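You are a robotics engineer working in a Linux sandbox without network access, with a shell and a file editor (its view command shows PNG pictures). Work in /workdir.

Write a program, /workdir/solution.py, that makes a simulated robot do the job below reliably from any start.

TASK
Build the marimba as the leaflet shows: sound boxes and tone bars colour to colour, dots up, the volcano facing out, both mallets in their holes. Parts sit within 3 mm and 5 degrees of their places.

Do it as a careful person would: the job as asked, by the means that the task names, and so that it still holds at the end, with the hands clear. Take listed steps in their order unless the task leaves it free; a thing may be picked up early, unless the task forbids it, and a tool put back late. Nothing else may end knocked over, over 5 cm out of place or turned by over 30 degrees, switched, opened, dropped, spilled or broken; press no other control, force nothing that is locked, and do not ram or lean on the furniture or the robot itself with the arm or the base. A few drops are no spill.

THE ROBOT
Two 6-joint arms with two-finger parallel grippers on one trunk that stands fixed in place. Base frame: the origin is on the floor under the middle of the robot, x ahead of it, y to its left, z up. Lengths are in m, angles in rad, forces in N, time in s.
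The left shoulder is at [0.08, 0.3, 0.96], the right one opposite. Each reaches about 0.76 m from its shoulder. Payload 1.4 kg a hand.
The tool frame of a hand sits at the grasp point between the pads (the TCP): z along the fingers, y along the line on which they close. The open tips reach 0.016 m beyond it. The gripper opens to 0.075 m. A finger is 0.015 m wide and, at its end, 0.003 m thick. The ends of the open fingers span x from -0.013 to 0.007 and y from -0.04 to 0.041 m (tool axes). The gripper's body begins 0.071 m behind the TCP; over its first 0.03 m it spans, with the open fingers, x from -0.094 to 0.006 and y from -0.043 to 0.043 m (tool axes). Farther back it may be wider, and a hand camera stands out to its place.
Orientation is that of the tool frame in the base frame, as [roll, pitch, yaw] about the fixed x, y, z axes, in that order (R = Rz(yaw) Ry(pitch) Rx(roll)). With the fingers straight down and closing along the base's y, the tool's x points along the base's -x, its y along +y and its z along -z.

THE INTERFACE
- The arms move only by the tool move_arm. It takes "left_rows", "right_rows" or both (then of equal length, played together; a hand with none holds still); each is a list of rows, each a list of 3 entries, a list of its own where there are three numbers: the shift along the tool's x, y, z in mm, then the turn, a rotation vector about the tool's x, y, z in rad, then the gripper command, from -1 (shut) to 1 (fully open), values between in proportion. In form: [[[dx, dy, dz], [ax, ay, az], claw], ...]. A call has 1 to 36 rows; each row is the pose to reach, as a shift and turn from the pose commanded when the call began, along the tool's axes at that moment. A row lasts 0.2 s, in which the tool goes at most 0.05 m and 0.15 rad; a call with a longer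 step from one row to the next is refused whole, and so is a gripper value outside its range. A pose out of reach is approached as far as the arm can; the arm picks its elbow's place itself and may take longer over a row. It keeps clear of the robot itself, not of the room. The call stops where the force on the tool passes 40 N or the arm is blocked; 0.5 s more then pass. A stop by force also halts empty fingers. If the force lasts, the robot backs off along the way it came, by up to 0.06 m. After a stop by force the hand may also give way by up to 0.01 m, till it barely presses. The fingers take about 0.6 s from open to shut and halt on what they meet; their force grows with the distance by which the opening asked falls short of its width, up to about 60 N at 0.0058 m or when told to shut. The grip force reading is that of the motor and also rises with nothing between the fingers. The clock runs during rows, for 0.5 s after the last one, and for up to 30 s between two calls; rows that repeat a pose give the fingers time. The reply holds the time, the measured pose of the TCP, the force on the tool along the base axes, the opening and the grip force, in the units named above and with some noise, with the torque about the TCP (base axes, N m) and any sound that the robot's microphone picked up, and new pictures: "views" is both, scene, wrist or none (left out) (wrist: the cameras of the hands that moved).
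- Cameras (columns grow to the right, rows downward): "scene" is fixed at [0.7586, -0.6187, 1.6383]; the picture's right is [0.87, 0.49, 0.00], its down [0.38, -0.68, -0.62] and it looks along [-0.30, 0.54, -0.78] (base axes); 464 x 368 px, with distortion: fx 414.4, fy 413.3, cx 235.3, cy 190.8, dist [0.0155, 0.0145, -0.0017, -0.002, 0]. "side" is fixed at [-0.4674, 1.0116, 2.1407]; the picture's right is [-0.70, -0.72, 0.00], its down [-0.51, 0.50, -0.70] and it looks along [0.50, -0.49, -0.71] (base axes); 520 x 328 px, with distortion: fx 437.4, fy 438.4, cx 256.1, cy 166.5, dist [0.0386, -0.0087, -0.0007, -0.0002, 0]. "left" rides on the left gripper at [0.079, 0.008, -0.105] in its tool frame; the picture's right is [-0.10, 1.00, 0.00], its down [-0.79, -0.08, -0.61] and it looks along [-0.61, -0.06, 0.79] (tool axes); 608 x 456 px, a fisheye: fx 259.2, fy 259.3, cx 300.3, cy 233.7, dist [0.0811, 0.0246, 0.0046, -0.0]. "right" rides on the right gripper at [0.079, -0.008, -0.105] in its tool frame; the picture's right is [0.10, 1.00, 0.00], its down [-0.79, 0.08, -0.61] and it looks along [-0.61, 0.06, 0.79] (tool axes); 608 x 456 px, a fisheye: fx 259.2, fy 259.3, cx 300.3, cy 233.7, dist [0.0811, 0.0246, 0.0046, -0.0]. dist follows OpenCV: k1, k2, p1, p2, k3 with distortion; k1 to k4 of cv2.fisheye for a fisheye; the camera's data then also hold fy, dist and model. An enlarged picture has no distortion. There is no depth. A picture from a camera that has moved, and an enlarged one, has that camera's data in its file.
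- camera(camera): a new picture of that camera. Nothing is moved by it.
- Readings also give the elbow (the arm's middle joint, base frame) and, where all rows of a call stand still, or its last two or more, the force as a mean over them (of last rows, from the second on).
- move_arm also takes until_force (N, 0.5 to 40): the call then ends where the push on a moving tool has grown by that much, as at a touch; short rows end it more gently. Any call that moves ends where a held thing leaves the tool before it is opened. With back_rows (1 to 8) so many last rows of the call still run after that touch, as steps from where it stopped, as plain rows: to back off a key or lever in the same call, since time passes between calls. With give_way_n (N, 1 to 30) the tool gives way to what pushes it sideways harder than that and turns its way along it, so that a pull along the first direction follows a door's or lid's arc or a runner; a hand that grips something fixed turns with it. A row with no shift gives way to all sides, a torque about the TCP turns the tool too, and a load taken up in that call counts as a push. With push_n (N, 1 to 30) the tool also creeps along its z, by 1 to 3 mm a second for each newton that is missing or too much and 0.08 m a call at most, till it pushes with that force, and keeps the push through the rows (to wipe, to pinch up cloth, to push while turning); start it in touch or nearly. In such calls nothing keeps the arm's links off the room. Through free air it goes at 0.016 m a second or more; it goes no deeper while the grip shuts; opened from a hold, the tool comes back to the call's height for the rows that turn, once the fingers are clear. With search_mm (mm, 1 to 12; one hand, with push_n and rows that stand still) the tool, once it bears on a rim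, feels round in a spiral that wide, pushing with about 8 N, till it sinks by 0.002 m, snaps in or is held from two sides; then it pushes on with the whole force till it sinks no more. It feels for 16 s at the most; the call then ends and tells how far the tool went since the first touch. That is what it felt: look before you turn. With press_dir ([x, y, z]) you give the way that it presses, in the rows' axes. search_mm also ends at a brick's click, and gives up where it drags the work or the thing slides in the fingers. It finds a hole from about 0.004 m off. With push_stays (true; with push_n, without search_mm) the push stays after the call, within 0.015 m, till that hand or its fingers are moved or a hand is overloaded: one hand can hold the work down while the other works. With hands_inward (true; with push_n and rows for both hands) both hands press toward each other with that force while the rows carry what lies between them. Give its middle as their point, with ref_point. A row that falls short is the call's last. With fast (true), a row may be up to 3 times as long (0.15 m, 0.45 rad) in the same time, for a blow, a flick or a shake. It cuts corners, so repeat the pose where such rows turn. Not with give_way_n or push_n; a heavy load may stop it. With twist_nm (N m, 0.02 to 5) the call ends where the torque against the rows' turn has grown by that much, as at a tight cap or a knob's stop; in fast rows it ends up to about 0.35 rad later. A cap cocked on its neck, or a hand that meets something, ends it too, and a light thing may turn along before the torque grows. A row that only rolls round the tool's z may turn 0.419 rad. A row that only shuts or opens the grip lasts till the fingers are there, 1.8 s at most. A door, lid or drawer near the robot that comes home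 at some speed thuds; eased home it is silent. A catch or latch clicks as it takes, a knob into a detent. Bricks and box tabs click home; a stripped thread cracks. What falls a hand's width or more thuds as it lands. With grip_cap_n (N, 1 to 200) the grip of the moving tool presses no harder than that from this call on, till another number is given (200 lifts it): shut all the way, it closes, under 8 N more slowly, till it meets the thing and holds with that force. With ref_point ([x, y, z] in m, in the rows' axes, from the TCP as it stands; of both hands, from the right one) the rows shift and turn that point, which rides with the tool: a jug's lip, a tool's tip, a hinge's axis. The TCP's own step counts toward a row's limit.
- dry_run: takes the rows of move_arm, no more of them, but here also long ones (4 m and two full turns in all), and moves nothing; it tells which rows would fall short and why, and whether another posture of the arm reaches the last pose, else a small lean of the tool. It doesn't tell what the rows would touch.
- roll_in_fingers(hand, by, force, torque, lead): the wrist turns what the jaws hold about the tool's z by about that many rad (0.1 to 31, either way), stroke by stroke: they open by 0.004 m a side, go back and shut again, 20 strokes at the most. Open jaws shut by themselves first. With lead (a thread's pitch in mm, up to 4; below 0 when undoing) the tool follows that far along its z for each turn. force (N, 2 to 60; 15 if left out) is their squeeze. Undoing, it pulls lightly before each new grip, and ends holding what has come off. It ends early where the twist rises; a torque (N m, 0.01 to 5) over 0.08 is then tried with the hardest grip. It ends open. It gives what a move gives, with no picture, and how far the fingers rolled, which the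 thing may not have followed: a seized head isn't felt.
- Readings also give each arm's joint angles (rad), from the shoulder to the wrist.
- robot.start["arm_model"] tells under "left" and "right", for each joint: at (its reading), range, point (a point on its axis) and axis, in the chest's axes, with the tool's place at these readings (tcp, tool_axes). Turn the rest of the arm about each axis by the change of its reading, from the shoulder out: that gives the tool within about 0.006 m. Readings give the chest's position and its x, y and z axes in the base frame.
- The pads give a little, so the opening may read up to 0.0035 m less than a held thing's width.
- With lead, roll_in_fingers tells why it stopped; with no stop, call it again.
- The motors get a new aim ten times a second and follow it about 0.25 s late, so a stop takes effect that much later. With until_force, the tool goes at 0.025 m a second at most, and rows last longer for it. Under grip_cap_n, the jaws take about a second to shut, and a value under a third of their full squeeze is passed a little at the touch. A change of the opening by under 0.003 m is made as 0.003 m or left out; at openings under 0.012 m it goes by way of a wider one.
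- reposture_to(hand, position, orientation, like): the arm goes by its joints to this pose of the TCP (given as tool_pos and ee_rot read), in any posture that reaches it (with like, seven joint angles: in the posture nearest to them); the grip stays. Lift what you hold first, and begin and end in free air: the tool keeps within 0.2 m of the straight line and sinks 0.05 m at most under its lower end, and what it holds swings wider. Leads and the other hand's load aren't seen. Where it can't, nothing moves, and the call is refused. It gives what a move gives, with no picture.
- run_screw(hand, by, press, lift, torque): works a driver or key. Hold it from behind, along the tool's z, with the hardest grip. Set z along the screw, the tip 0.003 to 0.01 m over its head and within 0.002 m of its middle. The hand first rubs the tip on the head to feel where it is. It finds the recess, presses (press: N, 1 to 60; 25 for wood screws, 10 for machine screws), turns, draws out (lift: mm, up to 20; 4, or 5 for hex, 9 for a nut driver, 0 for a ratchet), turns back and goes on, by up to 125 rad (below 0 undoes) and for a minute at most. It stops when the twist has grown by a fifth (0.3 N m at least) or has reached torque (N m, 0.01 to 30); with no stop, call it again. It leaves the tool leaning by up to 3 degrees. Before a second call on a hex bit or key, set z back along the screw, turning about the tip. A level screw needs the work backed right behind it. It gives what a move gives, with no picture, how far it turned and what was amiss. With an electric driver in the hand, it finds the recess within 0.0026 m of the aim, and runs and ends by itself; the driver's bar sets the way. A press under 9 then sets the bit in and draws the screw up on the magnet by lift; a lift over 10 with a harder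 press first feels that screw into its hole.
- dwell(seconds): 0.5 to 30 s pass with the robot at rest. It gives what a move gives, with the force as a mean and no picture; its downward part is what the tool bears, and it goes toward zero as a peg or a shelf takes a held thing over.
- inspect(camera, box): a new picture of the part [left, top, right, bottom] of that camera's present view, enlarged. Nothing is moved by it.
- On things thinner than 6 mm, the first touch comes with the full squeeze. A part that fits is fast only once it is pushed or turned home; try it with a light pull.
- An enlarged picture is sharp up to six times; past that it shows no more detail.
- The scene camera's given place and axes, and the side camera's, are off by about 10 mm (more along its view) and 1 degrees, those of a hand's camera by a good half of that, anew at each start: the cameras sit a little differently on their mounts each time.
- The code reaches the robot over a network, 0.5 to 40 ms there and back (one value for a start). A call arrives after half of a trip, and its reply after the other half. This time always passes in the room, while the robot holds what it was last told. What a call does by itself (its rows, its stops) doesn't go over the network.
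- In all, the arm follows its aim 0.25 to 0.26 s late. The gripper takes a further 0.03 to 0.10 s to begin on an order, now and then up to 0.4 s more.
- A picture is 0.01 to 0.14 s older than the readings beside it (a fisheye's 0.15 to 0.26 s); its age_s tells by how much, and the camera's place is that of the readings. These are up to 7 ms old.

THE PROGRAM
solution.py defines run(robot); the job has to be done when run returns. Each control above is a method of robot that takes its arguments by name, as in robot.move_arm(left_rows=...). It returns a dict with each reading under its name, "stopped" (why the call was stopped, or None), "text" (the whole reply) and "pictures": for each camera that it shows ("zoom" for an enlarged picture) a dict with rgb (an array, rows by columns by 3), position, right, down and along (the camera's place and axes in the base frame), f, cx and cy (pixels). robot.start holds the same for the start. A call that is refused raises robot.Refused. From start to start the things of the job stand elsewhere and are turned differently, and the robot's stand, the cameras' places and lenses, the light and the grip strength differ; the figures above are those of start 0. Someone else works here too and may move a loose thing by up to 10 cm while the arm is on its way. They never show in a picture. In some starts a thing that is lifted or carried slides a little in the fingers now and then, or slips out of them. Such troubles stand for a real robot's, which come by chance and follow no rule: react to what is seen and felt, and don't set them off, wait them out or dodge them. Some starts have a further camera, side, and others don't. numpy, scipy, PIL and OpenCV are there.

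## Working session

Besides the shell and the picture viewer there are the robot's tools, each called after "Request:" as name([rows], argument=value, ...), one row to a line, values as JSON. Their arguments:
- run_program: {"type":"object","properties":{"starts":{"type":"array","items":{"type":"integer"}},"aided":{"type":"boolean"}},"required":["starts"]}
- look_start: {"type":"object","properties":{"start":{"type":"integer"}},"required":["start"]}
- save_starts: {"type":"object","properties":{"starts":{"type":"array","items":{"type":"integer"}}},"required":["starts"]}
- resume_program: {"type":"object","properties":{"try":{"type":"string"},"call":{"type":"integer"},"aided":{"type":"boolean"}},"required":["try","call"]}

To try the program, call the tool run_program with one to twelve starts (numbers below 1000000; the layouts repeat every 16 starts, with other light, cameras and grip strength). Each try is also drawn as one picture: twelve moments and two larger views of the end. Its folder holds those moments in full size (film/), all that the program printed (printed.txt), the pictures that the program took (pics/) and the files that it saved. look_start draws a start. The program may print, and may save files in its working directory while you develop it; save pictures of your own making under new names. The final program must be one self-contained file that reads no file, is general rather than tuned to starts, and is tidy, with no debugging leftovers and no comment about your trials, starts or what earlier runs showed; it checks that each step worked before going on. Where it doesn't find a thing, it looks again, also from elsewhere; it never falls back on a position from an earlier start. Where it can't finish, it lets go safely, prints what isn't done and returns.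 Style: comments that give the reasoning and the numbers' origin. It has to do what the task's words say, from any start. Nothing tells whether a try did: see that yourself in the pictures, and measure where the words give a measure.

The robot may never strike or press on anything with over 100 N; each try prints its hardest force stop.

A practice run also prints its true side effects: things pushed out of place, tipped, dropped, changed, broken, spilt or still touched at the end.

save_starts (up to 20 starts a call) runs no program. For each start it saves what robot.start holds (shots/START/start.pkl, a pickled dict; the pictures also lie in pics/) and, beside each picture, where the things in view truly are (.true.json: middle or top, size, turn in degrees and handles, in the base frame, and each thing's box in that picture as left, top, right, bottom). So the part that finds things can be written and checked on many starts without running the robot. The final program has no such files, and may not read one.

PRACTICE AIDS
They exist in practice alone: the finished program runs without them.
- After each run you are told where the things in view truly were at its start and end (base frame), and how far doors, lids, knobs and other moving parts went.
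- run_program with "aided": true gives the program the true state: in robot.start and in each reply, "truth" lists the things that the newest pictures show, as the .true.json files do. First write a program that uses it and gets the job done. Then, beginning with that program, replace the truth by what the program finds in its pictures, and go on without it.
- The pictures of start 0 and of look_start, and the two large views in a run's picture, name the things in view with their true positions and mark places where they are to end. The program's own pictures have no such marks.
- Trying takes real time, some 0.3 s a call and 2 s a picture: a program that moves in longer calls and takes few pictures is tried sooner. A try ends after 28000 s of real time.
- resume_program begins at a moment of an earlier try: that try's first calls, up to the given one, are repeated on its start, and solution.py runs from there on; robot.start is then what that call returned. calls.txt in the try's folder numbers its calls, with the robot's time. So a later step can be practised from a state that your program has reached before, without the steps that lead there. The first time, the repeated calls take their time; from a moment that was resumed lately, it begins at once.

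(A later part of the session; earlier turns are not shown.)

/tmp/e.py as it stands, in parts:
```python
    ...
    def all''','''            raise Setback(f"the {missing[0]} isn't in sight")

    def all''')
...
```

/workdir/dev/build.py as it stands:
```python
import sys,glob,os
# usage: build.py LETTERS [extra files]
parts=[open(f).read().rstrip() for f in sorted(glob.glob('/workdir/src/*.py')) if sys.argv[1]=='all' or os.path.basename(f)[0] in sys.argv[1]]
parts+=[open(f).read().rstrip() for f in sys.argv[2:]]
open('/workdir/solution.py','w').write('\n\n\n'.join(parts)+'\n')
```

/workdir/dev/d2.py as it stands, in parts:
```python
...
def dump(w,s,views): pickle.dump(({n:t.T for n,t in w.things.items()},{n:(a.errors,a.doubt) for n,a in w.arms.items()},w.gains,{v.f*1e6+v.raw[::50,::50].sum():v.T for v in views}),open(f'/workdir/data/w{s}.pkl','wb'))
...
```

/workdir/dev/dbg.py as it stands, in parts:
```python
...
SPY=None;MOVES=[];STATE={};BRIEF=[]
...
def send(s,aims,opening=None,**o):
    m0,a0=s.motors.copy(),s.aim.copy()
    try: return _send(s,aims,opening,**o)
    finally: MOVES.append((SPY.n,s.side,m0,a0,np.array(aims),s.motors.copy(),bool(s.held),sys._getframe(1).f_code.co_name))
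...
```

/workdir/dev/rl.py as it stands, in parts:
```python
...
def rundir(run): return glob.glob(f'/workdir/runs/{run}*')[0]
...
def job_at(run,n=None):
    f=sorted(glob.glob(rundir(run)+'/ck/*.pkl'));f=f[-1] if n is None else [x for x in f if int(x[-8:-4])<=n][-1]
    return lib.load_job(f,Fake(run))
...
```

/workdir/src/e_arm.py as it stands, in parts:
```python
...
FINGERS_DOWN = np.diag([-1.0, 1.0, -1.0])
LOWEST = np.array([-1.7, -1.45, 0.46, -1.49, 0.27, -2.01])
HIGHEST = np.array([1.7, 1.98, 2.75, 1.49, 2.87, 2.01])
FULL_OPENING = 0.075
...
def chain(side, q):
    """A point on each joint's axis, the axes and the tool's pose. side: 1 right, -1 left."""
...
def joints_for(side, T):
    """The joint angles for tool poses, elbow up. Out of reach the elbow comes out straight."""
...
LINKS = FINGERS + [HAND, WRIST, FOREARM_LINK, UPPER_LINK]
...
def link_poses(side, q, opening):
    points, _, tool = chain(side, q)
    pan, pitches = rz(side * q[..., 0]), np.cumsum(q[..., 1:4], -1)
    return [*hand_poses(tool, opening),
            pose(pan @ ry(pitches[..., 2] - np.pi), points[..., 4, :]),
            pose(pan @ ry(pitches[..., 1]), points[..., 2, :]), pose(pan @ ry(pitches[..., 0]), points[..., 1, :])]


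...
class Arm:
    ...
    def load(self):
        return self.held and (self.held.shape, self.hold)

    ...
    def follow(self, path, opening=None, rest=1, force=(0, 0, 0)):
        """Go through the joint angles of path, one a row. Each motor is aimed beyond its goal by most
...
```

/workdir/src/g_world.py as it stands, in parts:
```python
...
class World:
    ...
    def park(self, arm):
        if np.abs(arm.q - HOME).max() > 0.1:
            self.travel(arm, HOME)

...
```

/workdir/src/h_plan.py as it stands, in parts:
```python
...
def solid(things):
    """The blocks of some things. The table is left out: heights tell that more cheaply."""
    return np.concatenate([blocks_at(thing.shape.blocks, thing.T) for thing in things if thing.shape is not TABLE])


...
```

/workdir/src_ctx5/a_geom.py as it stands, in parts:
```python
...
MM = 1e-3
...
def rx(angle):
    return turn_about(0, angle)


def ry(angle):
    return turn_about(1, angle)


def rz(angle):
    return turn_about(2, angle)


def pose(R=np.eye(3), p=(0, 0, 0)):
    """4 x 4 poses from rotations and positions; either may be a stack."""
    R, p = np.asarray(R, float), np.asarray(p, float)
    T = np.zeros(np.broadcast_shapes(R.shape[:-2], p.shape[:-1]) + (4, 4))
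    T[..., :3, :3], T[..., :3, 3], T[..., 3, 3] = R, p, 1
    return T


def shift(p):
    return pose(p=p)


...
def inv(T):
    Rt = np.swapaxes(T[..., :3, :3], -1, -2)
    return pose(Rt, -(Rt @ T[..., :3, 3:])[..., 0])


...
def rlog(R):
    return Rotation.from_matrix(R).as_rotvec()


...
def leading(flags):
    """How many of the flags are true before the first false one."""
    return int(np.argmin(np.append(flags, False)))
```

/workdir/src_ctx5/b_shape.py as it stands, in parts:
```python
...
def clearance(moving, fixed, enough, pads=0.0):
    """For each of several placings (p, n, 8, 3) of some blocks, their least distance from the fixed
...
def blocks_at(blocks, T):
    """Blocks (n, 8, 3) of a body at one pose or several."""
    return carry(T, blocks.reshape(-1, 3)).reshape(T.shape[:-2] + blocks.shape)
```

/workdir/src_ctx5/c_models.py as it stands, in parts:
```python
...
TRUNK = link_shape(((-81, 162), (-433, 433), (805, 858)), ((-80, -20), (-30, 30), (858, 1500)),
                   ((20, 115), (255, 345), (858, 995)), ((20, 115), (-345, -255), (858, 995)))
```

View /workdir/runs/015_start7/film.png

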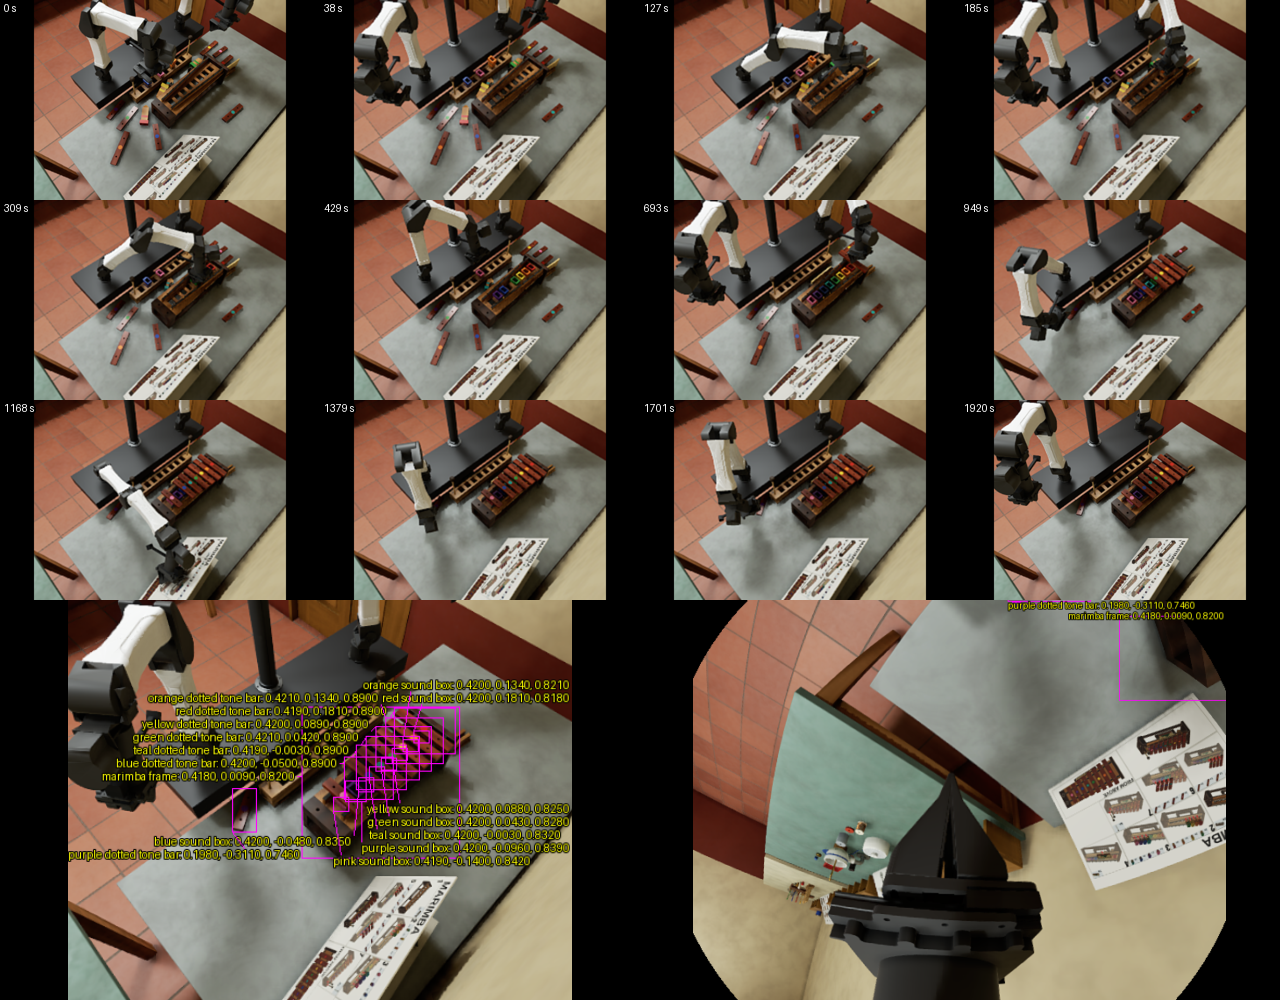

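```bash
cd /workdir; grep -E "reached" runs/015_start7/log.txt | cut -c1-170 | head -42; sed -n '/^\[779 t1168 r2577/,/^\[798/p' runs/015_start7/log.txt | cut -c1-220 | head -20
```

```text
[59 t115 r251] reached red box miss 1.0 room 5.0 open 64 off(tool) [0.2 0.1 0.5] q [-0.25, 1.09, 1.36, 1.3, 1.19, 0.47]
[89 t165 r340] reached orange box miss 0.6 room 5.0 open 64 off(tool) [ 0.3 -0.   0.5] q [1.0, 0.13, 2.18, 0.69, 1.46, -0.56]
[117 t213 r430] reached yellow box miss 1.5 room 1.0 open 51 off(tool) [-0.8  0.9  0.9] q [1.02, 0.68, 1.72, 0.89, 1.72, -0.8]
[143 t255 r509] reached green box miss 0.6 room 5.0 open 55 off(tool) [-0.5  0.1  0.3] q [-0.13, 0.34, 2.53, 0.31, 1.38, 1.44]
[153 t275 r551] reached green box miss 1.4 room 5.0 open 48 off(tool) [-0.9 -0.4 -0.9] q [0.57, 0.44, 2.1, -0.65, 1.08, 1.21]
[194 t326 r655] reached blue box miss 1.0 room 5.0 open 48 off(tool) [0.6 0.2 0.8] q [0.94, -0.08, 2.52, 0.5, 1.86, 0.92]
[226 t369 r730] reached purple box miss 1.3 room 5.0 open 55 off(tool) [-0.5  0.9  0.6] q [-0.25, 0.27, 2.62, -0.09, 1.15, -0.83]
[236 t389 r760] reached purple box miss 1.3 room 5.0 open 48 off(tool) [-1.2 -0.2  0.2] q [0.22, 0.32, 1.89, 0.88, 0.86, 0.24]
[271 t435 r831] reached pink box miss 1.5 room 5.0 open 48 off(tool) [ 1.3 -0.1  0.6] q [1.16, 0.25, 2.23, 0.51, 1.87, 1.14]
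[349 t553 r1097] reached teal box miss 12.3 room 1.5 open 42 off(tool) [-0.1 -9.8 -6.4] q [0.75, 0.33, 2.33, 0.45, 1.58, -1.65]
[359 t569 r1133] reached teal box miss 0.6 room 0.7 open 42 off(tool) [ 0.3 -0.2  0.3] q [0.86, 0.39, 2.34, 0.4, 1.77, -1.6]
[373 t599 r1223] reached teal box miss 1.6 room 5.0 open 48 off(tool) [-0.5  1.4 -0.3] q [1.25, 0.21, 2.44, -0.51, 1.64, -1.63]
[403 t643 r1345] reached panel miss 1.4 room 5.0 open 20 off(tool) [-0.7  0.4 -1.1] q [-0.04, 0.68, 1.64, 0.84, 1.57, -1.71]
[436 t683 r1474] reached red bar miss 0.5 room 5.0 open 48 off(tool) [-0.4 -0.2 -0.3] q [-0.25, 0.65, 1.91, 0.69, 1.24, -1.84]
[462 t719 r1568] reached orange bar miss 0.9 room 3.8 open 42 off(tool) [ 0.3 -0.8 -0.2] q [-0.3, 0.45, 2.45, -0.29, 2.04, 0.63]
[497 t769 r1696] reached yellow bar miss 0.7 room 5.0 open 48 off(tool) [ 0.3  0.6 -0.1] q [-0.47, 0.22, 2.63, 0.16, 1.89, 1.11]
[527 t813 r1806] reached green bar miss 3.5 room 5.0 open 48 off(tool) [ 1.7 -2.9 -0.3] q [-0.03, 0.2, 2.64, 0.22, 1.9, 1.28]
[558 t852 r1909] reached blue bar miss 0.7 room 4.7 open 42 off(tool) [-0.   0.8 -0.1] q [-0.05, 0.88, 1.46, 0.66, 1.66, 0.54]
[587 t890 r2010] reached purple bar miss 16.8 room 4.2 open 42 off(tool) [  3.5  -1.3 -16.3] q [-0.9, 0.64, 2.18, 0.83, 1.36, 0.37]
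[599 t910 r2044] reached purple bar miss 24.9 room 5.0 open 42 off(tool) [  0.5  -0.8 -24.6] q [-0.9, 0.5, 2.24, 0.75, 1.41, 0.39]
[608 t923 r2071] reached purple bar miss 44.5 room 1.7 open 38 off(tool) [  8.   -1.2 -43.6] q [-0.9, 0.58, 2.17, 0.93, 1.35, 0.36]
[617 t938 r2098] reached purple bar miss 47.0 room 5.0 open 48 off(tool) [  8.   -2.7 -46. ] q [-0.95, 0.64, 2.03, 1.02, 1.37, 0.3]
[626 t954 r2127] reached purple bar miss 50.7 room 1.3 open 35 off(tool) [ 10.9  -1.2 -48.8] q [-0.91, 0.56, 2.17, 0.95, 1.33, 0.32]
[638 t971 r2155] reached purple bar miss 233.7 room 3.0 open 38 off(tool) [ -42.3    6.7 -229.3] q [-0.97, 0.32, 1.57, 1.54, 1.44, 0.35]
[648 t988 r2182] reached purple bar miss 34.1 room 1.5 open 35 off(tool) [  2.4   0.5 -33.9] q [-0.89, 0.62, 2.17, 0.9, 1.35, 0.35]
[658 t1008 r2212] reached pink bar miss 1.9 room 3.8 open 42 off(tool) [ 0.7  1.6 -0.4] q [-0.19, 0.42, 2.44, 0.11, 2.25, 1.26]
[735 t1106 r2429] reached teal bar miss 1.1 room 3.8 open 42 off(tool) [-1.2  0.1  0.1] q [0.08, 1.18, 0.98, 0.56, 1.04, -0.84]
[993 t1436 r3050] reached purple bar miss 7.9 room 5.0 open 48 off(tool) [-1.  -8.3  0.6] q [-0.53, 0.66, 2.33, 0.69, 1.33, 0.36]
[1003 t1451 r3072] reached purple bar miss 7.7 room 5.0 open 48 off(tool) [-6.8 -1.1 -1.5] q [-0.57, 0.55, 2.3, 0.61, 1.39, 0.38]
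[1013 t1467 r3094] reached purple bar miss 6.8 room 5.0 open 48 off(tool) [ 3.2 -5.   1.9] q [-0.57, 0.66, 2.3, 0.7, 1.32, 0.36]
[1023 t1480 r3113] reached purple bar miss 17.6 room 3.0 open 38 off(tool) [ -0.1  -6.5 -16.3] q [-0.52, 0.58, 2.39, 0.71, 1.34, 0.37]
[1035 t1499 r3139] reached purple bar miss 23.9 room 5.0 open 48 off(tool) [ -1.9  -5.3 -22.9] q [-0.61, 0.65, 2.13, 0.87, 1.42, 0.35]
[1047 t1519 r3167] reached purple bar miss 22.2 room 5.0 open 42 off(tool) [ -8.5  -5.8 -19.2] q [-0.46, 0.25, 2.56, 0.51, 1.52, 0.52]
[1181 t1718 r3441] reached purple bar miss 22.8 room 5.0 open 48 off(tool) [ -2.   -5.  -21.7] q [-0.59, 0.61, 2.21, 0.82, 1.41, 0.35]
[1193 t1737 r3465] reached purple bar miss 23.3 room 5.0 open 48 off(tool) [ -2.8  -5.3 -22.3] q [-0.61, 0.65, 2.13, 0.87, 1.42, 0.34]
[1205 t1756 r3489] reached purple bar miss 22.7 room 1.6 open 38 off(tool) [ -0.   -5.7 -21.5] q [-0.5, 0.52, 2.42, 0.71, 1.38, 0.44]
[779 t1168 r2577] search purple bar 1 73 2.6
[779 t1168 r2577] DO | push purpleb R(8,-1)
[782 t1179 r2592] SETBACK the right arm was stopped: stopped in row 21 (right hand): the arm was blocked (hand on something outside); the commanded pose is now the measured one
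[782 t1179 r2596] search purple bar 1 73 2.6
[782 t1179 r2596] DO | push purpleb R(2,26)
[786 t1187 r2610] look r 3 eye [ 0.3 -0.2  0.  -0.9 -1.4 -0.2] purpleb 0.74/198 0.7 
[789 t1192 r2617] haul [ 2.6 -0.8  2.2] [0. 0. 0.] [2.0, -3.6, -3.0]
[790 t1193 r2619] haul [-1.   2.1  1.4] [ 0.3 -0.1  0. ] [3.3, -3.9, -2.5]
[791 t1195 r2622] haul [ 0.3 -0.3  1.2] [0.2 0.2 0. ] [3.4, -3.9, -3.0]
[798 t1197 r2632] look r 3 eye [ 0.1 -0.1 -0.  -0.3 -0.6  0. ] purpleb 0.70/188 0.1 
```

```bash
cd /workdir; for s in 10 11; do echo == $s; grep -E "DO|SETBACK|reviewed|SOUND|nudged" runs/015_start$s/log.txt | cut -c1-150 | awk '{k=$0; sub(/^\[[^]]*\] /,"",k); if (!(k in seen) || k ~ /^DO/) print; seen[k]=1}' | sed 's/ t[0-9]* r[0-9]*\]/]/' | tr '\n' ' ' | cut -c1-2500; echo; done
```

```text
== 10
[52] DO | orangeB L0.6 [61] DO p0.2 [82] DO | drag redB L(33,-80) [98] nudged red box went [ 11.6 -11.5  -3. ] 8deg planned [ 26.6 -63.2  -0.5] 1deg [98] DO | redB R6.3h [110] DO H [124] DO p0.5 [143] DO | greenB L2.4h [145] SETBACK from close by the green box lies otherwise [145] DO | greenB L2.3h [147] DO | greenB L2.5h [157] DO H [170] DO p0.6 [201] reviewed ['red box'] near missing [] [201] DO | ASIDE pinkB [217] DO | yellowB L4.0h [227] DO H [241] DO p1.1 [271] DO | tealB L2.3h [279] DO H [293] DO p0.6 [312] DO | blueB R2.9h [318] DO H [333] DO p0.6 [365] DO | purpleB R5.6h [377] DO H [390] DO p1.1 [414] DO | pinkB L2.4 [423] DO p0.8 [448] DO | panel L2.2 [456] DO p0.3 [477] DO | redb L0.7 [487] DO p0.1 [512] DO | orangeb R2.9h [521] DO H [534] DO p0.5 [568] reviewed ['red box'] near missing ['red box'] [618] reviewed ['red box'] everywhere missing ['red box'] [618] SETBACK the red box isn't in sight 

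== 11
[52] DO | redB R4.8h [62] DO H [76] DO p0.4 [106] DO | orangeB L0.9 [115] DO p0.8 [140] DO | yellowB R4.4h [149] DO H [164] DO p0.6 [186] DO | greenB L3.6h [195] DO H [212] DO p0.9 [234] DO | tealB R4.7hh [243] DO H [256] DO H [268] DO p1.0 [294] DO | blueB R5.4h [304] DO H [317] DO p1.0 [342] DO | purpleB R0.9 [352] SETBACK the right arm doesn't reach that far [353] DO p2.1 [354] SOUND heard: thud [393] reviewed ['rack', 'pink box'] near missing [] [404] reviewed ['second mallet'] near missing [] [414] reviewed ['first mallet'] near missing [] [414] SETBACK the pink box can't be reached 
```

```bash
cd /workdir; export OMP_NUM_THREADS=1; cat > dev/r1.py <<'EOF'
from rl import *
run='015_start7';M=pickle.load(open(rundir(run)+'/moves.pkl','rb'));job=job_at(run,600);w=job.world
print(w['trunk'].T[:3,3],w['table'].T[:3,3],w['purple bar'].T[:3,3])
a=w.arms['right'];tb=solid([w['trunk']])
for n,side,m0,a0,aims,m1,held,fn in M:
    lag=aims[-1]-m1
    if side==1 and np.abs(lag).max()>.06 and fn=='follow':
        out=[]
        for m in (m1,aims[-1]):
            b=np.concatenate([blocks_at(l.blocks,T) for l,T in zip(LINKS,link_poses(1,m,.04))]);c=np.array([[clearance(x[None,None],y[None],.1)[0] for y in TRUNK.blocks] for x in b[:-1]]);i,j=np.unravel_index(c.argmin(),c.shape);out.append(f'{i}-{j} {c.min()*1000:.0f}')
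        print(n,m1,lag,out)
EOF
python dev/r1.py | head -50; python dev/rl.py 015_start7 584 596 605 H360
```

```text
[ 0. -0. -0.] [0.15 0.   0.74] [ 0.2  -0.36  0.75]
311 [ 0.98  0.36  2.36  0.41  1.89 -1.75] [-0.02  0.02  0.02  0.08 -0.02 -0.01] ['8-0 6', '7-0 -5']
329 [ 0.22  0.26  2.52  0.22  0.81 -1.37] [-0.01  0.01 -0.01  0.03  0.06 -0.02] ['7-0 81', '7-0 82']
585 [-0.9   0.64  2.18  0.79  1.39  0.38] [ 0.02  0.05  0.05 -0.09 -0.01  0.03] ['3-0 2', '3-0 -0']
589 [-0.96  0.55  1.94  1.13  1.41  0.34] [ 0.01 -0.02  0.08 -0.09  0.01 -0.  ] ['0-0 26', '1-0 19']
590 [-0.94  0.39  2.05  1.01  1.46  0.38] [ 0.04 -0.02  0.11 -0.13  0.02  0.04] ['0-0 25', '1-0 17']
592 [-0.91  0.45  2.17  0.83  1.45  0.4 ] [ 0.04  0.06  0.09 -0.14 -0.01  0.04] ['1-0 16', '3-0 6']
597 [-0.9   0.5   2.23  0.72  1.45  0.42] [ 0.04  0.07  0.08 -0.15  0.    0.04] ['2-0 8', '3-0 0']
601 [-0.93  0.4   2.04  1.02  1.47  0.4 ] [ 0.03 -0.02  0.09 -0.09  0.02  0.02] ['0-0 29', '1-0 20']
602 [-0.93  0.49  2.02  1.07  1.4   0.35] [ 0.02  0.04  0.09 -0.09 -0.02  0.01] ['1-0 20', '2-0 7']
604 [-0.91  0.54  2.16  0.91  1.38  0.38] [ 0.04  0.07  0.08 -0.14 -0.01  0.04] ['3-0 2', '3-0 -0']
606 [-0.89  0.58  2.22  0.81  1.37  0.4 ] [ 0.04  0.08  0.08 -0.16 -0.02  0.04] ['3-0 -0', '3-0 -5']
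610 [-0.94  0.5   1.92  1.18  1.4   0.35] [ 0.03 -0.02  0.18 -0.19  0.02  0.03] ['0-0 31', '2-0 11']
611 [-0.96  0.6   1.91  1.11  1.41  0.35] [ 0.03  0.07  0.16 -0.22  0.02  0.02] ['0-0 30', '1-0 12']
613 [-0.96  0.62  1.97  1.03  1.41  0.35] [ 0.05  0.08  0.14 -0.22  0.01  0.03] ['1-0 23', '2-0 9']
615 [-0.95  0.63  2.02  0.97  1.39  0.35] [ 0.05  0.09  0.14 -0.23 -0.01  0.04] ['1-0 18', '3-0 6']
619 [-0.97  0.61  1.9   1.11  1.41  0.33] [ 0.05  0.    0.17 -0.22  0.02  0.05] ['0-0 28', '1-0 17']
620 [-0.96  0.49  1.91  1.2   1.4   0.33] [ 0.05 -0.01  0.19 -0.2  -0.01  0.05] ['0-0 29', '2-0 15']
622 [-0.93  0.52  2.1   1.    1.38  0.36] [ 0.06  0.09  0.14 -0.23 -0.01  0.06] ['2-0 7', '3-0 -1']
624 [-0.91  0.56  2.17  0.89  1.37  0.38] [ 0.06  0.11  0.13 -0.24 -0.01  0.06] ['3-0 3', '3-0 -5']
628 [-0.95  0.5   1.92  1.2   1.4   0.33] [ 0.04 -0.01  0.19 -0.22  0.02  0.05] ['0-0 27', '2-0 9']
629 [-0.9   0.18  2.12  0.98  1.51  0.43] [ 0.06 -0.02  0.21 -0.22  0.03  0.06] ['0-0 27', '2-0 11']
631 [-0.88  0.25  2.25  0.78  1.51  0.45] [ 0.06  0.08  0.17 -0.24  0.02  0.06] ['1-0 19', '3-0 -1']
636 [-0.96  0.32  1.57  1.51  1.47  0.37] [ 0.15  0.1   0.89 -1.1   0.07  0.15] ['0-0 100', '3-0 -3']
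646 [-0.89  0.61  2.22  0.8   1.38  0.39] [ 0.04  0.05  0.08 -0.15 -0.02  0.05] ['3-0 -2', '3-0 -5']
650 [-0.95  0.53  1.96  1.13  1.41  0.35] [ 0.02 -0.05  0.16 -0.15  0.01  0.04] ['1-0 23', '2-0 9']
651 [-0.94  0.07  1.31  1.51  1.59 -0.02] [ 0.05 -0.19  0.26 -0.12  0.02  0.02] ['0-0 100', '0-0 100']
662 [-0.93  0.07  1.3   1.52  1.59 -0.02] [ 0.04 -0.19  0.31 -0.17  0.02  0.05] ['0-0 100', '0-0 100']
685 [-0.94  0.07  1.29  1.52  1.59 -0.02] [ 0.04 -0.19  0.32 -0.17  0.02  0.05] ['0-0 100', '0-0 100']
707 [-0.94  0.07  1.28  1.52  1.59 -0.02] [ 0.05 -0.19  0.33 -0.17  0.02  0.05] ['0-0 100', '0-0 100']
729 [-0.94  0.07  1.27  1.52  1.59 -0.02] [ 0.05 -0.19  0.34 -0.17  0.02  0.05] ['0-0 100', '0-0 100']
739 [-0.94  0.07  1.26  1.52  1.59 -0.02] [ 0.05 -0.19  0.35 -0.17  0.02  0.05] ['0-0 100', '0-0 100']
760 [-0.94  0.08  1.25  1.52  1.59 -0.03] [ 0.46  0.44  1.03 -0.7   0.56  1.08] ['0-0 100', '0-0 -2']
765 [-0.66  0.    1.74  1.26  1.87  0.37] [ 0.18  0.6   0.51 -0.52  0.29  0.68] ['12-3 99', '1-0 15']
770 [-0.36  0.78  1.74  0.55  2.17  0.56] [-0.12 -0.16  0.55  0.16 -0.01  0.49] ['0-0 100', '2-0 4']
771 [-0.19  1.02  1.11  0.49  2.07  0.26] [-0.16 -0.19  0.57  0.1   0.11  0.32] ['0-0 100', '0-0 100']
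772 [-0.25  1.08  1.13  0.76  2.26  0.09] [-0.18 -0.26  0.61  0.17  0.06  0.44] ['0-0 100', '12-0 92']
773 [-0.08  1.29  0.37  0.77  2.17 -0.18] [-0.18 -0.32  0.8   0.06  0.09  0.25] ['0-0 100', '0-0 100']
782 [-0.39  0.59  2.24 -0.45  1.35 -0.46] [-0.5  -0.19  0.04  1.29 -0.02 -0.5 ] ['0-0 100', '4-0 -1']
956 [-0.53  0.45  2.32  0.74  1.86  0.14] [-0.01  0.1   0.02 -0.11  0.02 -0.02] ['1-0 -4', '2-0 1']
960 [-0.53  0.45  2.32  0.74  1.86  0.14] [-0.    0.12 -0.   -0.14  0.02 -0.02] ['1-0 -5', '12-0 8']
962 [-0.5   0.47  2.32  0.72  1.83  0.16] [ 0.05  0.04 -0.08  0.07 -0.03  0.07] ['1-0 4', '0-0 17']
963 [-0.5   0.47  2.31  0.7   1.83  0.16] [ 0.06  0.04 -0.08  0.07 -0.01  0.07] ['1-0 10', '0-0 22']
964 [-0.55  0.43  2.36  0.7   1.84  0.11] [ 0.02 -0.1  -0.07  0.14  0.01  0.01] ['1-0 -7', '0-0 0']
971 [-0.24  0.47  2.4   0.62  1.59  0.03] [ 0.02 -0.1  -0.07  0.14 -0.03  0.01] ['12-3 20', '12-3 34']
975 [-0.95 -0.13  1.76  1.26  1.57 -0.04] [ 0.04  0.02 -0.19  0.13  0.01  0.04] ['0-0 100', '0-0 100']
979 [ 0.74  0.43  1.42  1.28  2.02 -1.93] [-0.01  0.08 -0.22  0.16  0.03 -0.03] ['0-0 100', '0-0 100']
981 [ 0.9   0.16  1.73  1.15  1.8  -1.93] [-0.01  0.02 -0.15  0.1  -0.01 -0.03] ['0-0 100', '0-0 100']
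984 [-0.59 -0.18  2.2   1.33  0.98  0.62] [ 0.04 -0.01 -0.12  0.11 -0.02  0.08] ['3-3 76', '2-3 99']
986 [-0.5   0.61  2.33  0.7   1.38  0.37] [ 0.03 -0.05 -0.05  0.09  0.03  0.  ] ['2-0 13', '1-0 26']Traceback (most recent call last):
  File "/workdir/dev/r1.py", line 11, in <module>
    print(n,m1,lag,out)
    ~~~~~^^^^^^^^^^^^^^
BrokenPipeError: [Errno 32] Broken pipe
```

View /workdir/v/s.png

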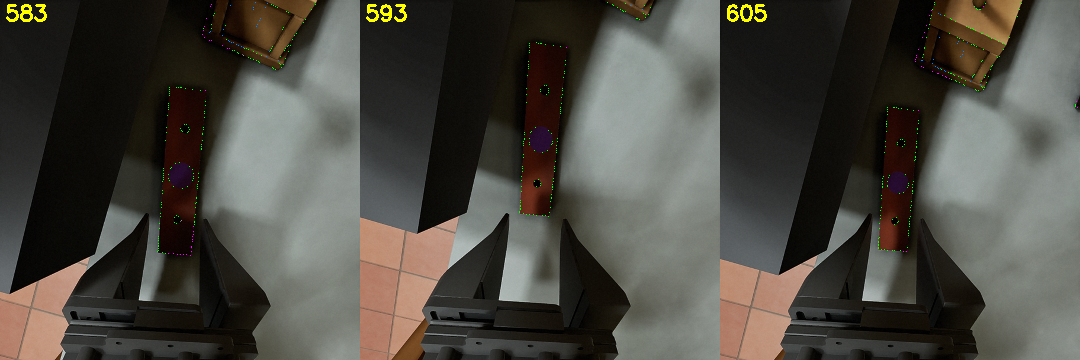

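```bash
cd /workdir; cat > dev/y5.py <<'EOF'
def rows_to(arm,qs,opening=.04):
    steps=inv(chain(arm.side,arm.aim)[2])@chain(arm.side,np.array(qs))[2]
    return {arm.name+'_rows':[[(s[:3,3]/MM).tolist(),rlog(s[:3,:3]).tolist(),2*opening/FULL_OPENING-1] for s in steps]}
def experiment(job):
    w=job.world;a=w.arms['right'];w.park(w.arms['left']);w.park(a)
    goal=np.array([-0.88,0.69,2.23,0.7,1.38,0.41]);T=chain(1,goal)[2]
    up=joints_for(1,shift((.03,0,.12))@T);a.follow(np.linspace(a.q,up,14)[1:],.04)
    qs=joints_for(1,shift(np.outer(np.linspace(1,0,8)[1:-1],(.03,0,.12)))@T)
    r=SPY.dry_run(**rows_to(a,qs));print({k:v for k,v in r.items() if k!='pictures'})
    r=a.send(list(qs),.04);print({k:v for k,v in r.items() if k in('text','stopped')},list(r));print(np.round(a.aim-a.motors,3).tolist())
    r=SPY.dry_run(**rows_to(a,[a.aim]));print(r['text'])
    r=a.send([up],.04);print(r['text'][:300]);print(np.round(a.aim-a.motors,3).tolist())
    print(SPY.start.keys())
EOF
python dev/build.py all dev/dbg.py dev/y5.py
```

```text
(no output)
```

Request:
run_program(starts=[7])

```text
start 7: the program ran to its end; ended at 14 s after 7 calls; force stops 0; side effects: none; picture: runs/016_start7/film.png
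truly, at the start (base frame, m): marimba frame middle [0.418, 0.009, 0.82], turned -90.0 degrees; red sound box middle [0.339, -0.261, 0.754], turned -48.0 degrees; red dotted tone bar middle [0.408, 0.37, 0.746], turned -1.0 degrees; orange sound box middle [0.216, 0.071, 0.804], turned -90.0 degrees; orange dotted tone bar middle [0.391, -0.477, 0.746], turned 29.0 degrees; yellow sound box middle [0.304, -0.096, 0.768], turned -76.0 degrees; yellow dotted tone bar middle [0.255, 0.413, 0.746], turned 1.0 degrees; green sound box middle [0.29, 0.241, 0.754], turned -90.0 degrees; green dotted tone bar middle [0.286, -0.344, 0.746], turned 14.0 degrees; teal sound box middle [0.287, -0.014, 0.754], turned -59.0 degrees; teal dotted tone bar middle [0.672, 0.114, 0.746], turned -4.0 degrees; blue sound box middle [0.216, -0.129, 0.79], turned -90.0 degrees; blue dotted tone bar middle [0.478, -0.3, 0.746], turned -125.0 degrees; purple sound box middle [0.334, 0.325, 0.754], turned -38.0 degrees; purple dotted tone bar middle [0.199, -0.358, 0.746], turned 14.0 degrees; pink sound box middle [0.216, -0.029, 0.783], turned -90.0 degrees
truly, at the end (base frame, m): marimba frame middle [0.418, 0.009, 0.82], turned -90.0 degrees; red sound box middle [0.339, -0.261, 0.754], turned -48.0 degrees; red dotted tone bar middle [0.408, 0.37, 0.746], turned -1.0 degrees; orange sound box middle [0.216, 0.071, 0.804], turned -90.0 degrees; orange dotted tone bar middle [0.391, -0.477, 0.746], turned 29.0 degrees; yellow sound box middle [0.304, -0.096, 0.768], turned -76.0 degrees; yellow dotted tone bar middle [0.255, 0.413, 0.746], turned 1.0 degrees; green sound box middle [0.29, 0.241, 0.754], turned -90.0 degrees; green dotted tone bar middle [0.286, -0.344, 0.746],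 turned 14.0 degrees; teal sound box middle [0.287, -0.014, 0.754], turned -59.0 degrees; teal dotted tone bar middle [0.672, 0.114, 0.746], turned -4.0 degrees; blue sound box middle [0.216, -0.129, 0.79], turned -90.0 degrees; blue dotted tone bar middle [0.478, -0.3, 0.746], turned -125.0 degrees; purple sound box middle [0.334, 0.325, 0.754], turned -38.0 degrees; purple dotted tone bar middle [0.199, -0.358, 0.746], turned 14.0 degrees; pink sound box middle [0.216, -0.029, 0.783], turned -90.0 degrees
{'stopped': None, 'text': 'every row is in reach', 'every row is in reach': ''}
{'stopped': None, 'text': "t: 12.5\nleft_tool_pos: [0.2148, 0.4961, 1.0603]\nleft_ee_rot: [-3.134, 0.262, -2.233]\nleft_force: [2.4, 2.1, 2.9]\nleft_moment: [-0.04, 0.12, -0.05]\nleft_width: 0.075\nleft_grip_force: 0.0\nleft_joint angles: [-0.908, -0.108, 0.0, 1.592, 1.396, 1.566, 0.002]\nleft_elbow: [0.055, 0.2932, 1.2218]\nright_tool_pos: [0.2051, -0.3869, 0.7719]\nright_ee_rot: [-3.11, -0.527, 1.784]\nright_force: [0.6, -0.1, 2.6]\nright_moment: [0.14, 0.04, -0.13]\nright_width: 0.04\nright_grip_force: 0.0\nright_joint angles: [-0.86, 0.621, 0.0, 2.215, 0.792, 1.358, 0.436]\nright_elbow: [0.173, -0.4318, 1.175]\nright joints allow a turn about the tool's z of: [0.175, -2.618]\nchest position: [-0.0001, 0.0, 0.9599]\nchest axes: [[1.0, 0.0, 0.0], [0.0, 1.0, 0.0], [0.0, 0.0, 1.0]]"} ['stopped', 'text', 't', 'left_tool_pos', 'left_ee_rot', 'left_force', 'left_moment', 'left_width', 'left_grip_force', 'left_joint angles', 'left_elbow', 'right_tool_pos', 'right_ee_rot', 'right_force', 'right_moment', 'right_width', 'right_grip_force', 'right_joint angles', 'right_elbow', "right joints allow a turn about the tool's z of", 'chest position', 'chest axes', 'pictures']
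[-0.008, 0.011, 0.007, -0.028, 0.016, -0.015]
every row is in reach
t: 13.6
left_tool_pos: [0.2148, 0.4961, 1.0602]
left_ee_rot: [-3.134, 0.262, -2.233]
left_force: [3.0, 1.1, 3.7]
left_moment: [-0.05, 0.15, -0.03]
left_width: 0.075
left_grip_force: 0.1
left_joint angles: [-0.908, -0.108, 0.0, 1.592, 1.396, 1.566, 0.002]
left_elbow: [0.055, 0.2932, 1.2218]
right_too
[0.012, -0.015, -0.018, 0.046, -0.009, 0.021]
dict_keys(['stopped', 'text', 't', 'left_tool_pos', 'left_ee_rot', 'left_force', 'left_moment', 'left_width', 'left_grip_force', 'left_joint angles', 'left_elbow', 'right_tool_pos', 'right_ee_rot', 'right_force', 'right_moment', 'right_width', 'right_grip_force', 'right_joint angles', 'right_elbow', 'chest position', 'chest axes', 'pictures', 'arm_model'])
7 calls, real 18s, in robot 18s, cpu 2s, 153MB
```

```bash
cd /workdir; cat > dev/y5.py <<'EOF'
def rows_to(arm,Ts,opening=.04):
    steps=inv(chain(arm.side,arm.aim)[2])@Ts
    return {arm.name+'_rows':[[(s[:3,3]/MM).tolist(),rlog(s[:3,:3]).tolist(),2*opening/FULL_OPENING-1] for s in steps]}
def experiment(job):
    w=job.world;a=w.arms['right'];w.park(w.arms['left']);w.park(a);rng=np.random.default_rng(0);out=[]
    a.follow(np.linspace(a.q,[0,.1,1.9,1.14,1.57,0],10)[1:],.04)
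    while len(out)<260:
        y=rng.uniform(-.5,.1);low=rng.random()<.7
        R=rz(np.arctan2(y+.3,.2))@ry(-rng.uniform(-.5,.9))@rx(rng.uniform(-.6,.6))@rz(rng.uniform(-2,2))@FINGERS_DOWN
        T=pose(R,(.33,y,rng.uniform(.745,.8) if low else rng.uniform(.8,.95)));Ts=shift(np.outer(np.arange(70)*-.004,(1,0,0)))@T;q=joints_for(1,Ts)
        ok=np.minimum(q-LOWEST,HIGHEST-q).min(1)>.02
        b=np.concatenate([blocks_at(l.blocks,X) for l,X in zip(LINKS,link_poses(1,q,.04))],1);c=clearance(b[:,:-1],TRUNK.blocks,.1)
        k=leading(c>-.012);j=leading(c>.05)
        if k>=70 or j<1 or not ok[j-1:k].all() or k-j>34: continue
        r=SPY.dry_run(**rows_to(a,Ts[j-1:k+1]));out.append((Ts[j-1:k+1],c[j-1:k+1],r['text']))
    pickle.dump(out,open('dry.pkl','wb'))
    for o in out[:4]: print(np.round(o[1]*1000).astype(int).tolist(),o[2][:500])
    Ts=next(o[0] for o in out if 'every' not in o[2] and o[0][0,2,3]>.86)
    a.follow(np.linspace(a.q,joints_for(1,Ts[0]),12)[1:],.04);r=a.send(list(joints_for(1,Ts)),.04)
    print([l for l in r['text'].splitlines() if not l.startswith(('left_','right_','chest'))],r['stopped'],list(r)[-8:]);print(np.round(a.aim-a.motors,3).tolist())
    r=a.send([joints_for(1,Ts[0])]*3,.04);print(np.round(a.aim-a.motors,3).tolist())
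EOF
python dev/build.py all dev/dbg.py dev/y5.py
```

```text
(no output)
```

Request:
run_program(starts=[7])

```text
start 7: the program ran to its end; ended at 34 s after 266 calls; force stops 0; side effects: none; picture: runs/017_start7/film.png
truly, at the start (base frame, m): marimba frame middle [0.418, 0.009, 0.82], turned -90.0 degrees; red sound box middle [0.339, -0.261, 0.754], turned -48.0 degrees; red dotted tone bar middle [0.408, 0.37, 0.746], turned -1.0 degrees; orange sound box middle [0.216, 0.071, 0.804], turned -90.0 degrees; orange dotted tone bar middle [0.391, -0.477, 0.746], turned 29.0 degrees; yellow sound box middle [0.304, -0.096, 0.768], turned -76.0 degrees; yellow dotted tone bar middle [0.255, 0.413, 0.746], turned 1.0 degrees; green sound box middle [0.29, 0.241, 0.754], turned -90.0 degrees; green dotted tone bar middle [0.286, -0.344, 0.746], turned 14.0 degrees; teal sound box middle [0.287, -0.014, 0.754], turned -59.0 degrees; teal dotted tone bar middle [0.672, 0.114, 0.746], turned -4.0 degrees; blue sound box middle [0.216, -0.129, 0.79], turned -90.0 degrees; blue dotted tone bar middle [0.478, -0.3, 0.746], turned -125.0 degrees; purple sound box middle [0.334, 0.325, 0.754], turned -38.0 degrees; purple dotted tone bar middle [0.199, -0.358, 0.746], turned 14.0 degrees; pink sound box middle [0.216, -0.029, 0.783], turned -90.0 degrees
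truly, at the end (base frame, m): marimba frame middle [0.418, 0.009, 0.82], turned -90.0 degrees; red sound box middle [0.339, -0.261, 0.754], turned -48.0 degrees; red dotted tone bar middle [0.408, 0.37, 0.746], turned -1.0 degrees; orange sound box middle [0.216, 0.071, 0.804], turned -90.0 degrees; orange dotted tone bar middle [0.391, -0.477, 0.746], turned 29.0 degrees; yellow sound box middle [0.304, -0.096, 0.768], turned -76.0 degrees; yellow dotted tone bar middle [0.255, 0.413, 0.746], turned 1.0 degrees; green sound box middle [0.29, 0.241, 0.754], turned -90.0 degrees; green dotted tone bar middle [0.286, -0.344, 0.746], turned 14.0 degrees; teal sound box middle [0.287, -0.014, 0.754], turned -59.0 degrees; teal dotted tone bar middle [0.672, 0.114, 0.746], turned -4.0 degrees; blue sound box middle [0.216, -0.129, 0.79], turned -90.0 degrees; blue dotted tone bar middle [0.478, -0.3, 0.746], turned -125.0 degrees; purple sound box middle [0.334, 0.325, 0.754], turned -38.0 degrees; purple dotted tone bar middle [0.199, -0.358, 0.746], turned 14.0 degrees; pink sound box middle [0.216, -0.029, 0.783], turned -90.0 degrees
[53, 49, 45, 41, 37, 33, 29, 25, 21, 17, 14, 11, 8, 4, 0, -4, -8, -12] right hand would fall short: row 16, 17, 18 (row 16: the arm would meet the robot's body; short by 0.005 m and 0.0 rad; no clear posture reaches the last pose from here; it does with the tool turned by [-0.122, 0.157, -0.157] rad about the base axes)
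[52, 48, 44, 40, 36, 32, 30, 28, 25, 23, 20, 16, 12, 8, 4, 0, -4, -5, -9, -13] right hand would fall short: row 17, 18, 19, 20 (row 17: the arm would meet the robot's body; short by 0.006 m and 0.0 rad; no clear posture reaches the last pose from here)
[51, 50, 48, 46, 44, 43, 41, 38, 34, 30, 26, 22, 18, 14, 10, 7, 3, 0, -4, -8, -12] right hand would fall short: row 19, 20, 21 (row 19: the arm would meet the robot's body; short by 0.007 m and 0.0 rad; no clear posture reaches the last pose from here; it does with the tool turned by [-0.052, 0.524, 0.0] rad about the base axes)
[52, 50, 48, 47, 45, 44, 42, 40, 39, 37, 36, 35, 33, 29, 25, 21, 17, 13, 10, 7, 3, -1, -5, -9, -13] right hand would fall short: row 22, 23, 24, 25 (row 22: the arm would meet the robot's body; short by 0.004 m and 0.0 rad; no clear posture reaches the last pose from here)
['t: 32.2', "right hand out of reach, approached as far as the arm can: row 24 (row 24: the arm would meet the robot's body; short by 0.006 m and 0.0 rad)", "right joints allow a turn about the tool's z of: [0.0, 0.0]"] None ['right_grip_force', 'right_joint angles', 'right_elbow', 'right hand out of reach, approached as far as the arm can', "right joints allow a turn about the tool's z of", 'chest position', 'chest axes', 'pictures']
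[-0.012, -0.117, 0.064, 0.075, 0.002, -0.019]
[0.006, -0.075, 0.061, -0.002, -0.002, 0.004]
266 calls, real 131s, in robot 125s, cpu 7s, 152MB
```

```bash
cd /workdir; cat > dev/r2.py <<'EOF'
from rl import *
import re
D=pickle.load(open('/workdir/runs/017_start7/dry.pkl','rb'));S=collections.defaultdict(list);why=collections.Counter()
for Ts,c,txt in D:
    m=re.search(r'row (\d+): ([^;]*); short by ([\d.]+) m',txt)
    k=int(m[1])-1 if m else len(Ts)-1;why[m[2] if m else 'none']+=1
    T=shift(((float(m[3]) if m else 0),0,0))@Ts[k];q=joints_for(1,T)
    b=np.concatenate([blocks_at(l.blocks,X) for l,X in zip(LINKS,link_poses(1,q,.04))]);cc=np.array([[clearance(x[None,None],y[None],.1)[0] for y in TRUNK.blocks] for x in b[:-1]]);i,j=np.unravel_index(cc.argmin(),cc.shape)
    S[(int(i%4 if i<8 else i),int(j))].append(round(cc.min()*1000)-100*(not m))
print(why)
for k in sorted(S): print(k,sorted(S[k]))
EOF
python dev/r2.py
```

```text
Counter({"the arm would meet the robot's body": 241, 'none': 19})
(0, 0) [-2, -2, 0, 0, 1, 1, 1, 1, 1, 1, 2, 3, 3, 3, 3, 3, 3, 3, 3, 3, 3, 3, 4, 4, 5]
(0, 3) [-115, -10, -4, 9, 13, 14]
(1, 0) [-2, -2, 0, 0, 1, 2, 2, 3, 3, 3, 3, 3, 4, 4, 4, 4]
(1, 3) [4, 6]
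(2, 0) [-3, -3, -2, -2, -1, -1, -1, 0, 0, 1, 1, 1, 1, 1, 1, 1, 1, 2, 2, 2, 2, 2, 2, 2, 2, 2, 2, 2, 2, 2, 2, 2, 2, 2, 2, 2, 2, 2, 3, 3, 3, 3, 3, 4, 5]
(2, 3) [10]
(3, 0) [-3, -3, -3, -3, -3, -3, -2, -2, -2, -2, -2, -2, -2, -2, -2, -2, -2, -2, -2, -2, -2, -2, -1, -1, -1, -1, -1, -1, -1, -1, -1, -1, 0, 0, 0, 0, 0, 0, 0, 0, 0, 0, 0, 1, 1, 1, 1, 1, 1, 1, 1, 1, 1, 1, 2, 2, 2, 2, 2, 3, 3, 3, 3, 3, 3, 4, 5, 5, 5, 7]
(3, 3) [-5, -2, -1, 0, 2]
(8, 0) [-4, -4, -3, -3, -3, -2, -1, -1, -1, 0, 0, 1, 1, 1, 1, 2]
(8, 3) [-4, 3]
(10, 0) [-2, -2, 0]
(12, 0) [-115, -114, -114, -113, -113, -113, -112, -112, -112, -10, -10, -10, -9, -8, -8, -8, -7, -7, -7, -7, -7, -6, -6, -6, -6, -5, -5, -4, -4, -3, -3, -3, -2, -1, -1, -1, -1, 0, 1, 1, 2, 3]
(12, 3) [-116, -114, -114, -114, -114, -114, -114, -114, -112, -11, -10, -6, -6, -3, -2, -2, -1, -1, -1, -1, 0, 0, 1, 5, 16]
(13, 0) [-1]
(15, 2) [0]
```

```bash
cd /workdir; export OMP_NUM_THREADS=1; grep -E "doubt|SUS|put red box|part .* red box" runs/015_start10/log.txt | cut -c1-200 | head -40; echo; sed -n '/^\[342 /,/^\[393/p' runs/015_start11/log.txt | cut -c1-200 | head -24
```

```text
[56 t110 r252] doubt frame 0.38/86 colour 3.22
[67 t124 r281] doubt rack 0.49/75 colour 3.99
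[72 t128 r288] doubt rack 0.44/71 colour 4.05
[77 t133 r302] doubt rack 0.52/78 colour 3.34
[82 t137 r310] doubt rack 0.48/82 colour 3.37
[98 t159 r353] doubt green box 0.53/256 colour 4.14
[101 t174 r371] doubt teal box 0.46/71 colour 2.49
[112 t194 r404] doubt frame 0.47/134 colour 2.18
[112 t194 r404] doubt green box 0.53/136 colour 2.69
[114 t198 r414] doubt green box 0.26/56 colour 3.58
[130 t224 r472] doubt green box 0.43/151 colour 3.63
[138 t233 r492] doubt rack 0.55/97 colour 3.52
[138 t233 r492] doubt green box 0.51/143 colour 3.78
[143 t237 r500] put red box [-0.7 -0.7  0.5] 0.4deg
[145 t245 r515] doubt frame 0.35/70 colour 2.35
[145 t245 r515] doubt rack 0.48/98 colour 3.36
[145 t245 r515] doubt green box 0.30/139 colour 1.26
[147 t249 r524] doubt frame 0.31/56 colour 2.71
[147 t249 r524] doubt rack 0.49/70 colour 3.56
[150 t260 r539] doubt yellow bar 0.44/73 colour 4.89
[159 t274 r564] doubt rack 0.48/220 colour 3.56
[161 t281 r580] doubt red box 0.28/70 colour -1.00
[161 t281 r580] look r 1 eye [ 0.1 -0.1  0.6 -0.6 -0.9 -1.8] frame 0.59/242 0.0; greenB 0.79/67 1.4; redB 0.28/70; orangeB 0.50/42 SUS {'red box'}
[163 t284 r586] doubt frame 0.49/263 colour 1.99
[163 t284 r586] doubt orange box 0.44/52 colour -0.22
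[163 t284 r586] look r 1 eye [ 0.1  0.2  0.7  1.8 -2.4 -0.2] frame 0.49/263 0.0; greenB 0.76/51 0.7; orangeB 0.44/52 SUS {'red box'}
[170 t295 r606] doubt frame 0.51/296 colour 1.87
[170 t295 r606] doubt orange box 0.45/57 colour 0.01
[170 t295 r606] look r 1 eye [-0.  -0.   0.2 -0.1 -0.9  0.2] frame 0.51/296 0.0; greenB 0.95/75 0.6; orangeB 0.45/57 SUS {'red box'}
[172 t302 r621] look r 1 eye [-0.2  0.4  0.7  4.  -1.7 -0.8] frame 0.75/462 0.3; greenB 0.95/97 0.2 SUS {'red box'}
[176 t303 r627] look r 3 eye [ 0.2 -0.3  0.8 -0.5 -1.6  0.6] frame 0.78/1151 0.3; greenB 0.88/276 0.6 SUS {'red box'}
[181 t306 r635] look r 3 eye [-0.  -0.1 -0.3 -0.4  0.7 -0.6] frame 0.78/1145 0.2; greenB 0.87/279 0.1 SUS {'red box'}
[187 t312 r651] look r 3 eye [ 0.1  0.1  0.7  0.7 -0.4  0.9] frame 0.73/889 0.0; greenB 0.59/121 0.7 SUS {'red box'}
[192 t316 r660] look r 3 eye [-0.  -0.1 -0.  -1.2  0.4  0.4] frame 0.78/1113 0.0; greenB 0.76/220 1.1 SUS {'red box'}
[197 t330 r678] doubt rack 0.52/89 colour 3.35
[197 t330 r678] look l 1 eye [-0.1  0.3 -0.2 -0.7 -0.4  3. ] frame 0.71/404 0.2 SUS {'red box'}
[199 t334 r683] look l 1 eye [ 0.1  0.1 -0.2  1.1 -0.  -0.9] frame 0.83/332 0.1; orangeB 0.49/36 SUS {'red box'}
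[201 t339 r690] look l 1 eye [-0.4 -0.2 -0.1  1.1 -3.4 -3.2] frame 0.86/422 0.1 SUS {'red box'}
[201 t339 r691] part 2 red box 2.85 0.63 [540.5 169.8 816.5]
[203 t348 r704] doubt frame 0.39/131 colour 3.06

[342 t554 r1177] look l 3 eye [-0.  -0.2 -0.3 -0.4  0.8 -0.9] frame 0.79/982 0.4; blueB 0.69/185 1.1 
[342 t554 r1177] put blue box [-0.2  0.6  0.5] 0.5deg
[342 t554 r1178] DO | purpleB R0.9
[345 t570 r1207] doubt frame 0.38/148 colour 2.95
[345 t570 r1207] look r 1 eye [-0.3 -0.1 -0.  -1.1  0.9  0.5] frame 0.38/148 0.1; purpleB 0.76/110 1.2; orangeB 0.43/27 
[347 t572 r1215] doubt frame 0.54/168 colour 2.53
[347 t572 r1215] doubt blue box 0.51/56 colour 1.13
[347 t572 r1215] look r 1 eye [0.1 0.2 0.1 1.5 0.7 0.2] frame 0.54/168 0.1; purpleB 0.67/131 0.3 
[351 t577 r1225] reached purple box miss 1.4 room 5.0 open 48 off(tool) [-0.5 -1.3  0.3] q [1.1, 1.17, 0.7, 0.9, 2.14, 0.98]
[352 t578 r1227] closed 29.1/30.0
[352 t578 r1227] SETBACK the right arm doesn't reach that far
[353 t579 r1229] DO p2.1
[354 t586 r1246] SOUND heard: thud
[355 t586 r1248] look r 1 eye [ 0.  -0.7 -0.1 -2.3  0.6 -0.9] frame 0.83/426 0.3; purpleB 0.80/168 0.6 
[359 t588 r1257] doubt rack 0.10/97 colour -3.11
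[359 t588 r1257] doubt pink box 0.12/71 colour -0.17
[359 t588 r1257] look r 3 eye [-0.1  0.2 -0.1  1.1  0.5 -0.9] frame 0.79/1033 0.2; rack 0.10/97 0.2; purpleB 0.80/339 0.2; pinkB 0.12/71 0.3; firstM 0.09/34 0.0 SUS {'rack', 'pink box'}
[362 t592 r1267] lined miss 1.8 moved 2.0
[365 t592 r1272] look r 3 eye [ 0.1  0.1  0.2  1.  -0.4 -0.6] frame 0.78/1038 0.1; purpleB 0.78/339 0.5; firstM 0.11/34 0.0 SUS {'rack', 'pink box'}
[368 t596 r1282] lined miss 0.5 moved 1.2
[369 t597 r1286] stroke short [ 0.   2.7 -0.1 -1.6  0.  -0. ]
[373 t599 r1301] doubt purple box 0.51/125 colour 2.27
[373 t599 r1301] look r 3 eye [ 0.5 -0.1  0.9  0.4 -2.7 -0.5] frame 0.69/895 0.1; purpleB 0.51/125 0.2; firstM 0.08/36 0.0 SUS {'rack', 'pink box'}
[373 t599 r1301] lowered [0.  1.6 0.3] zmax 0.3
```

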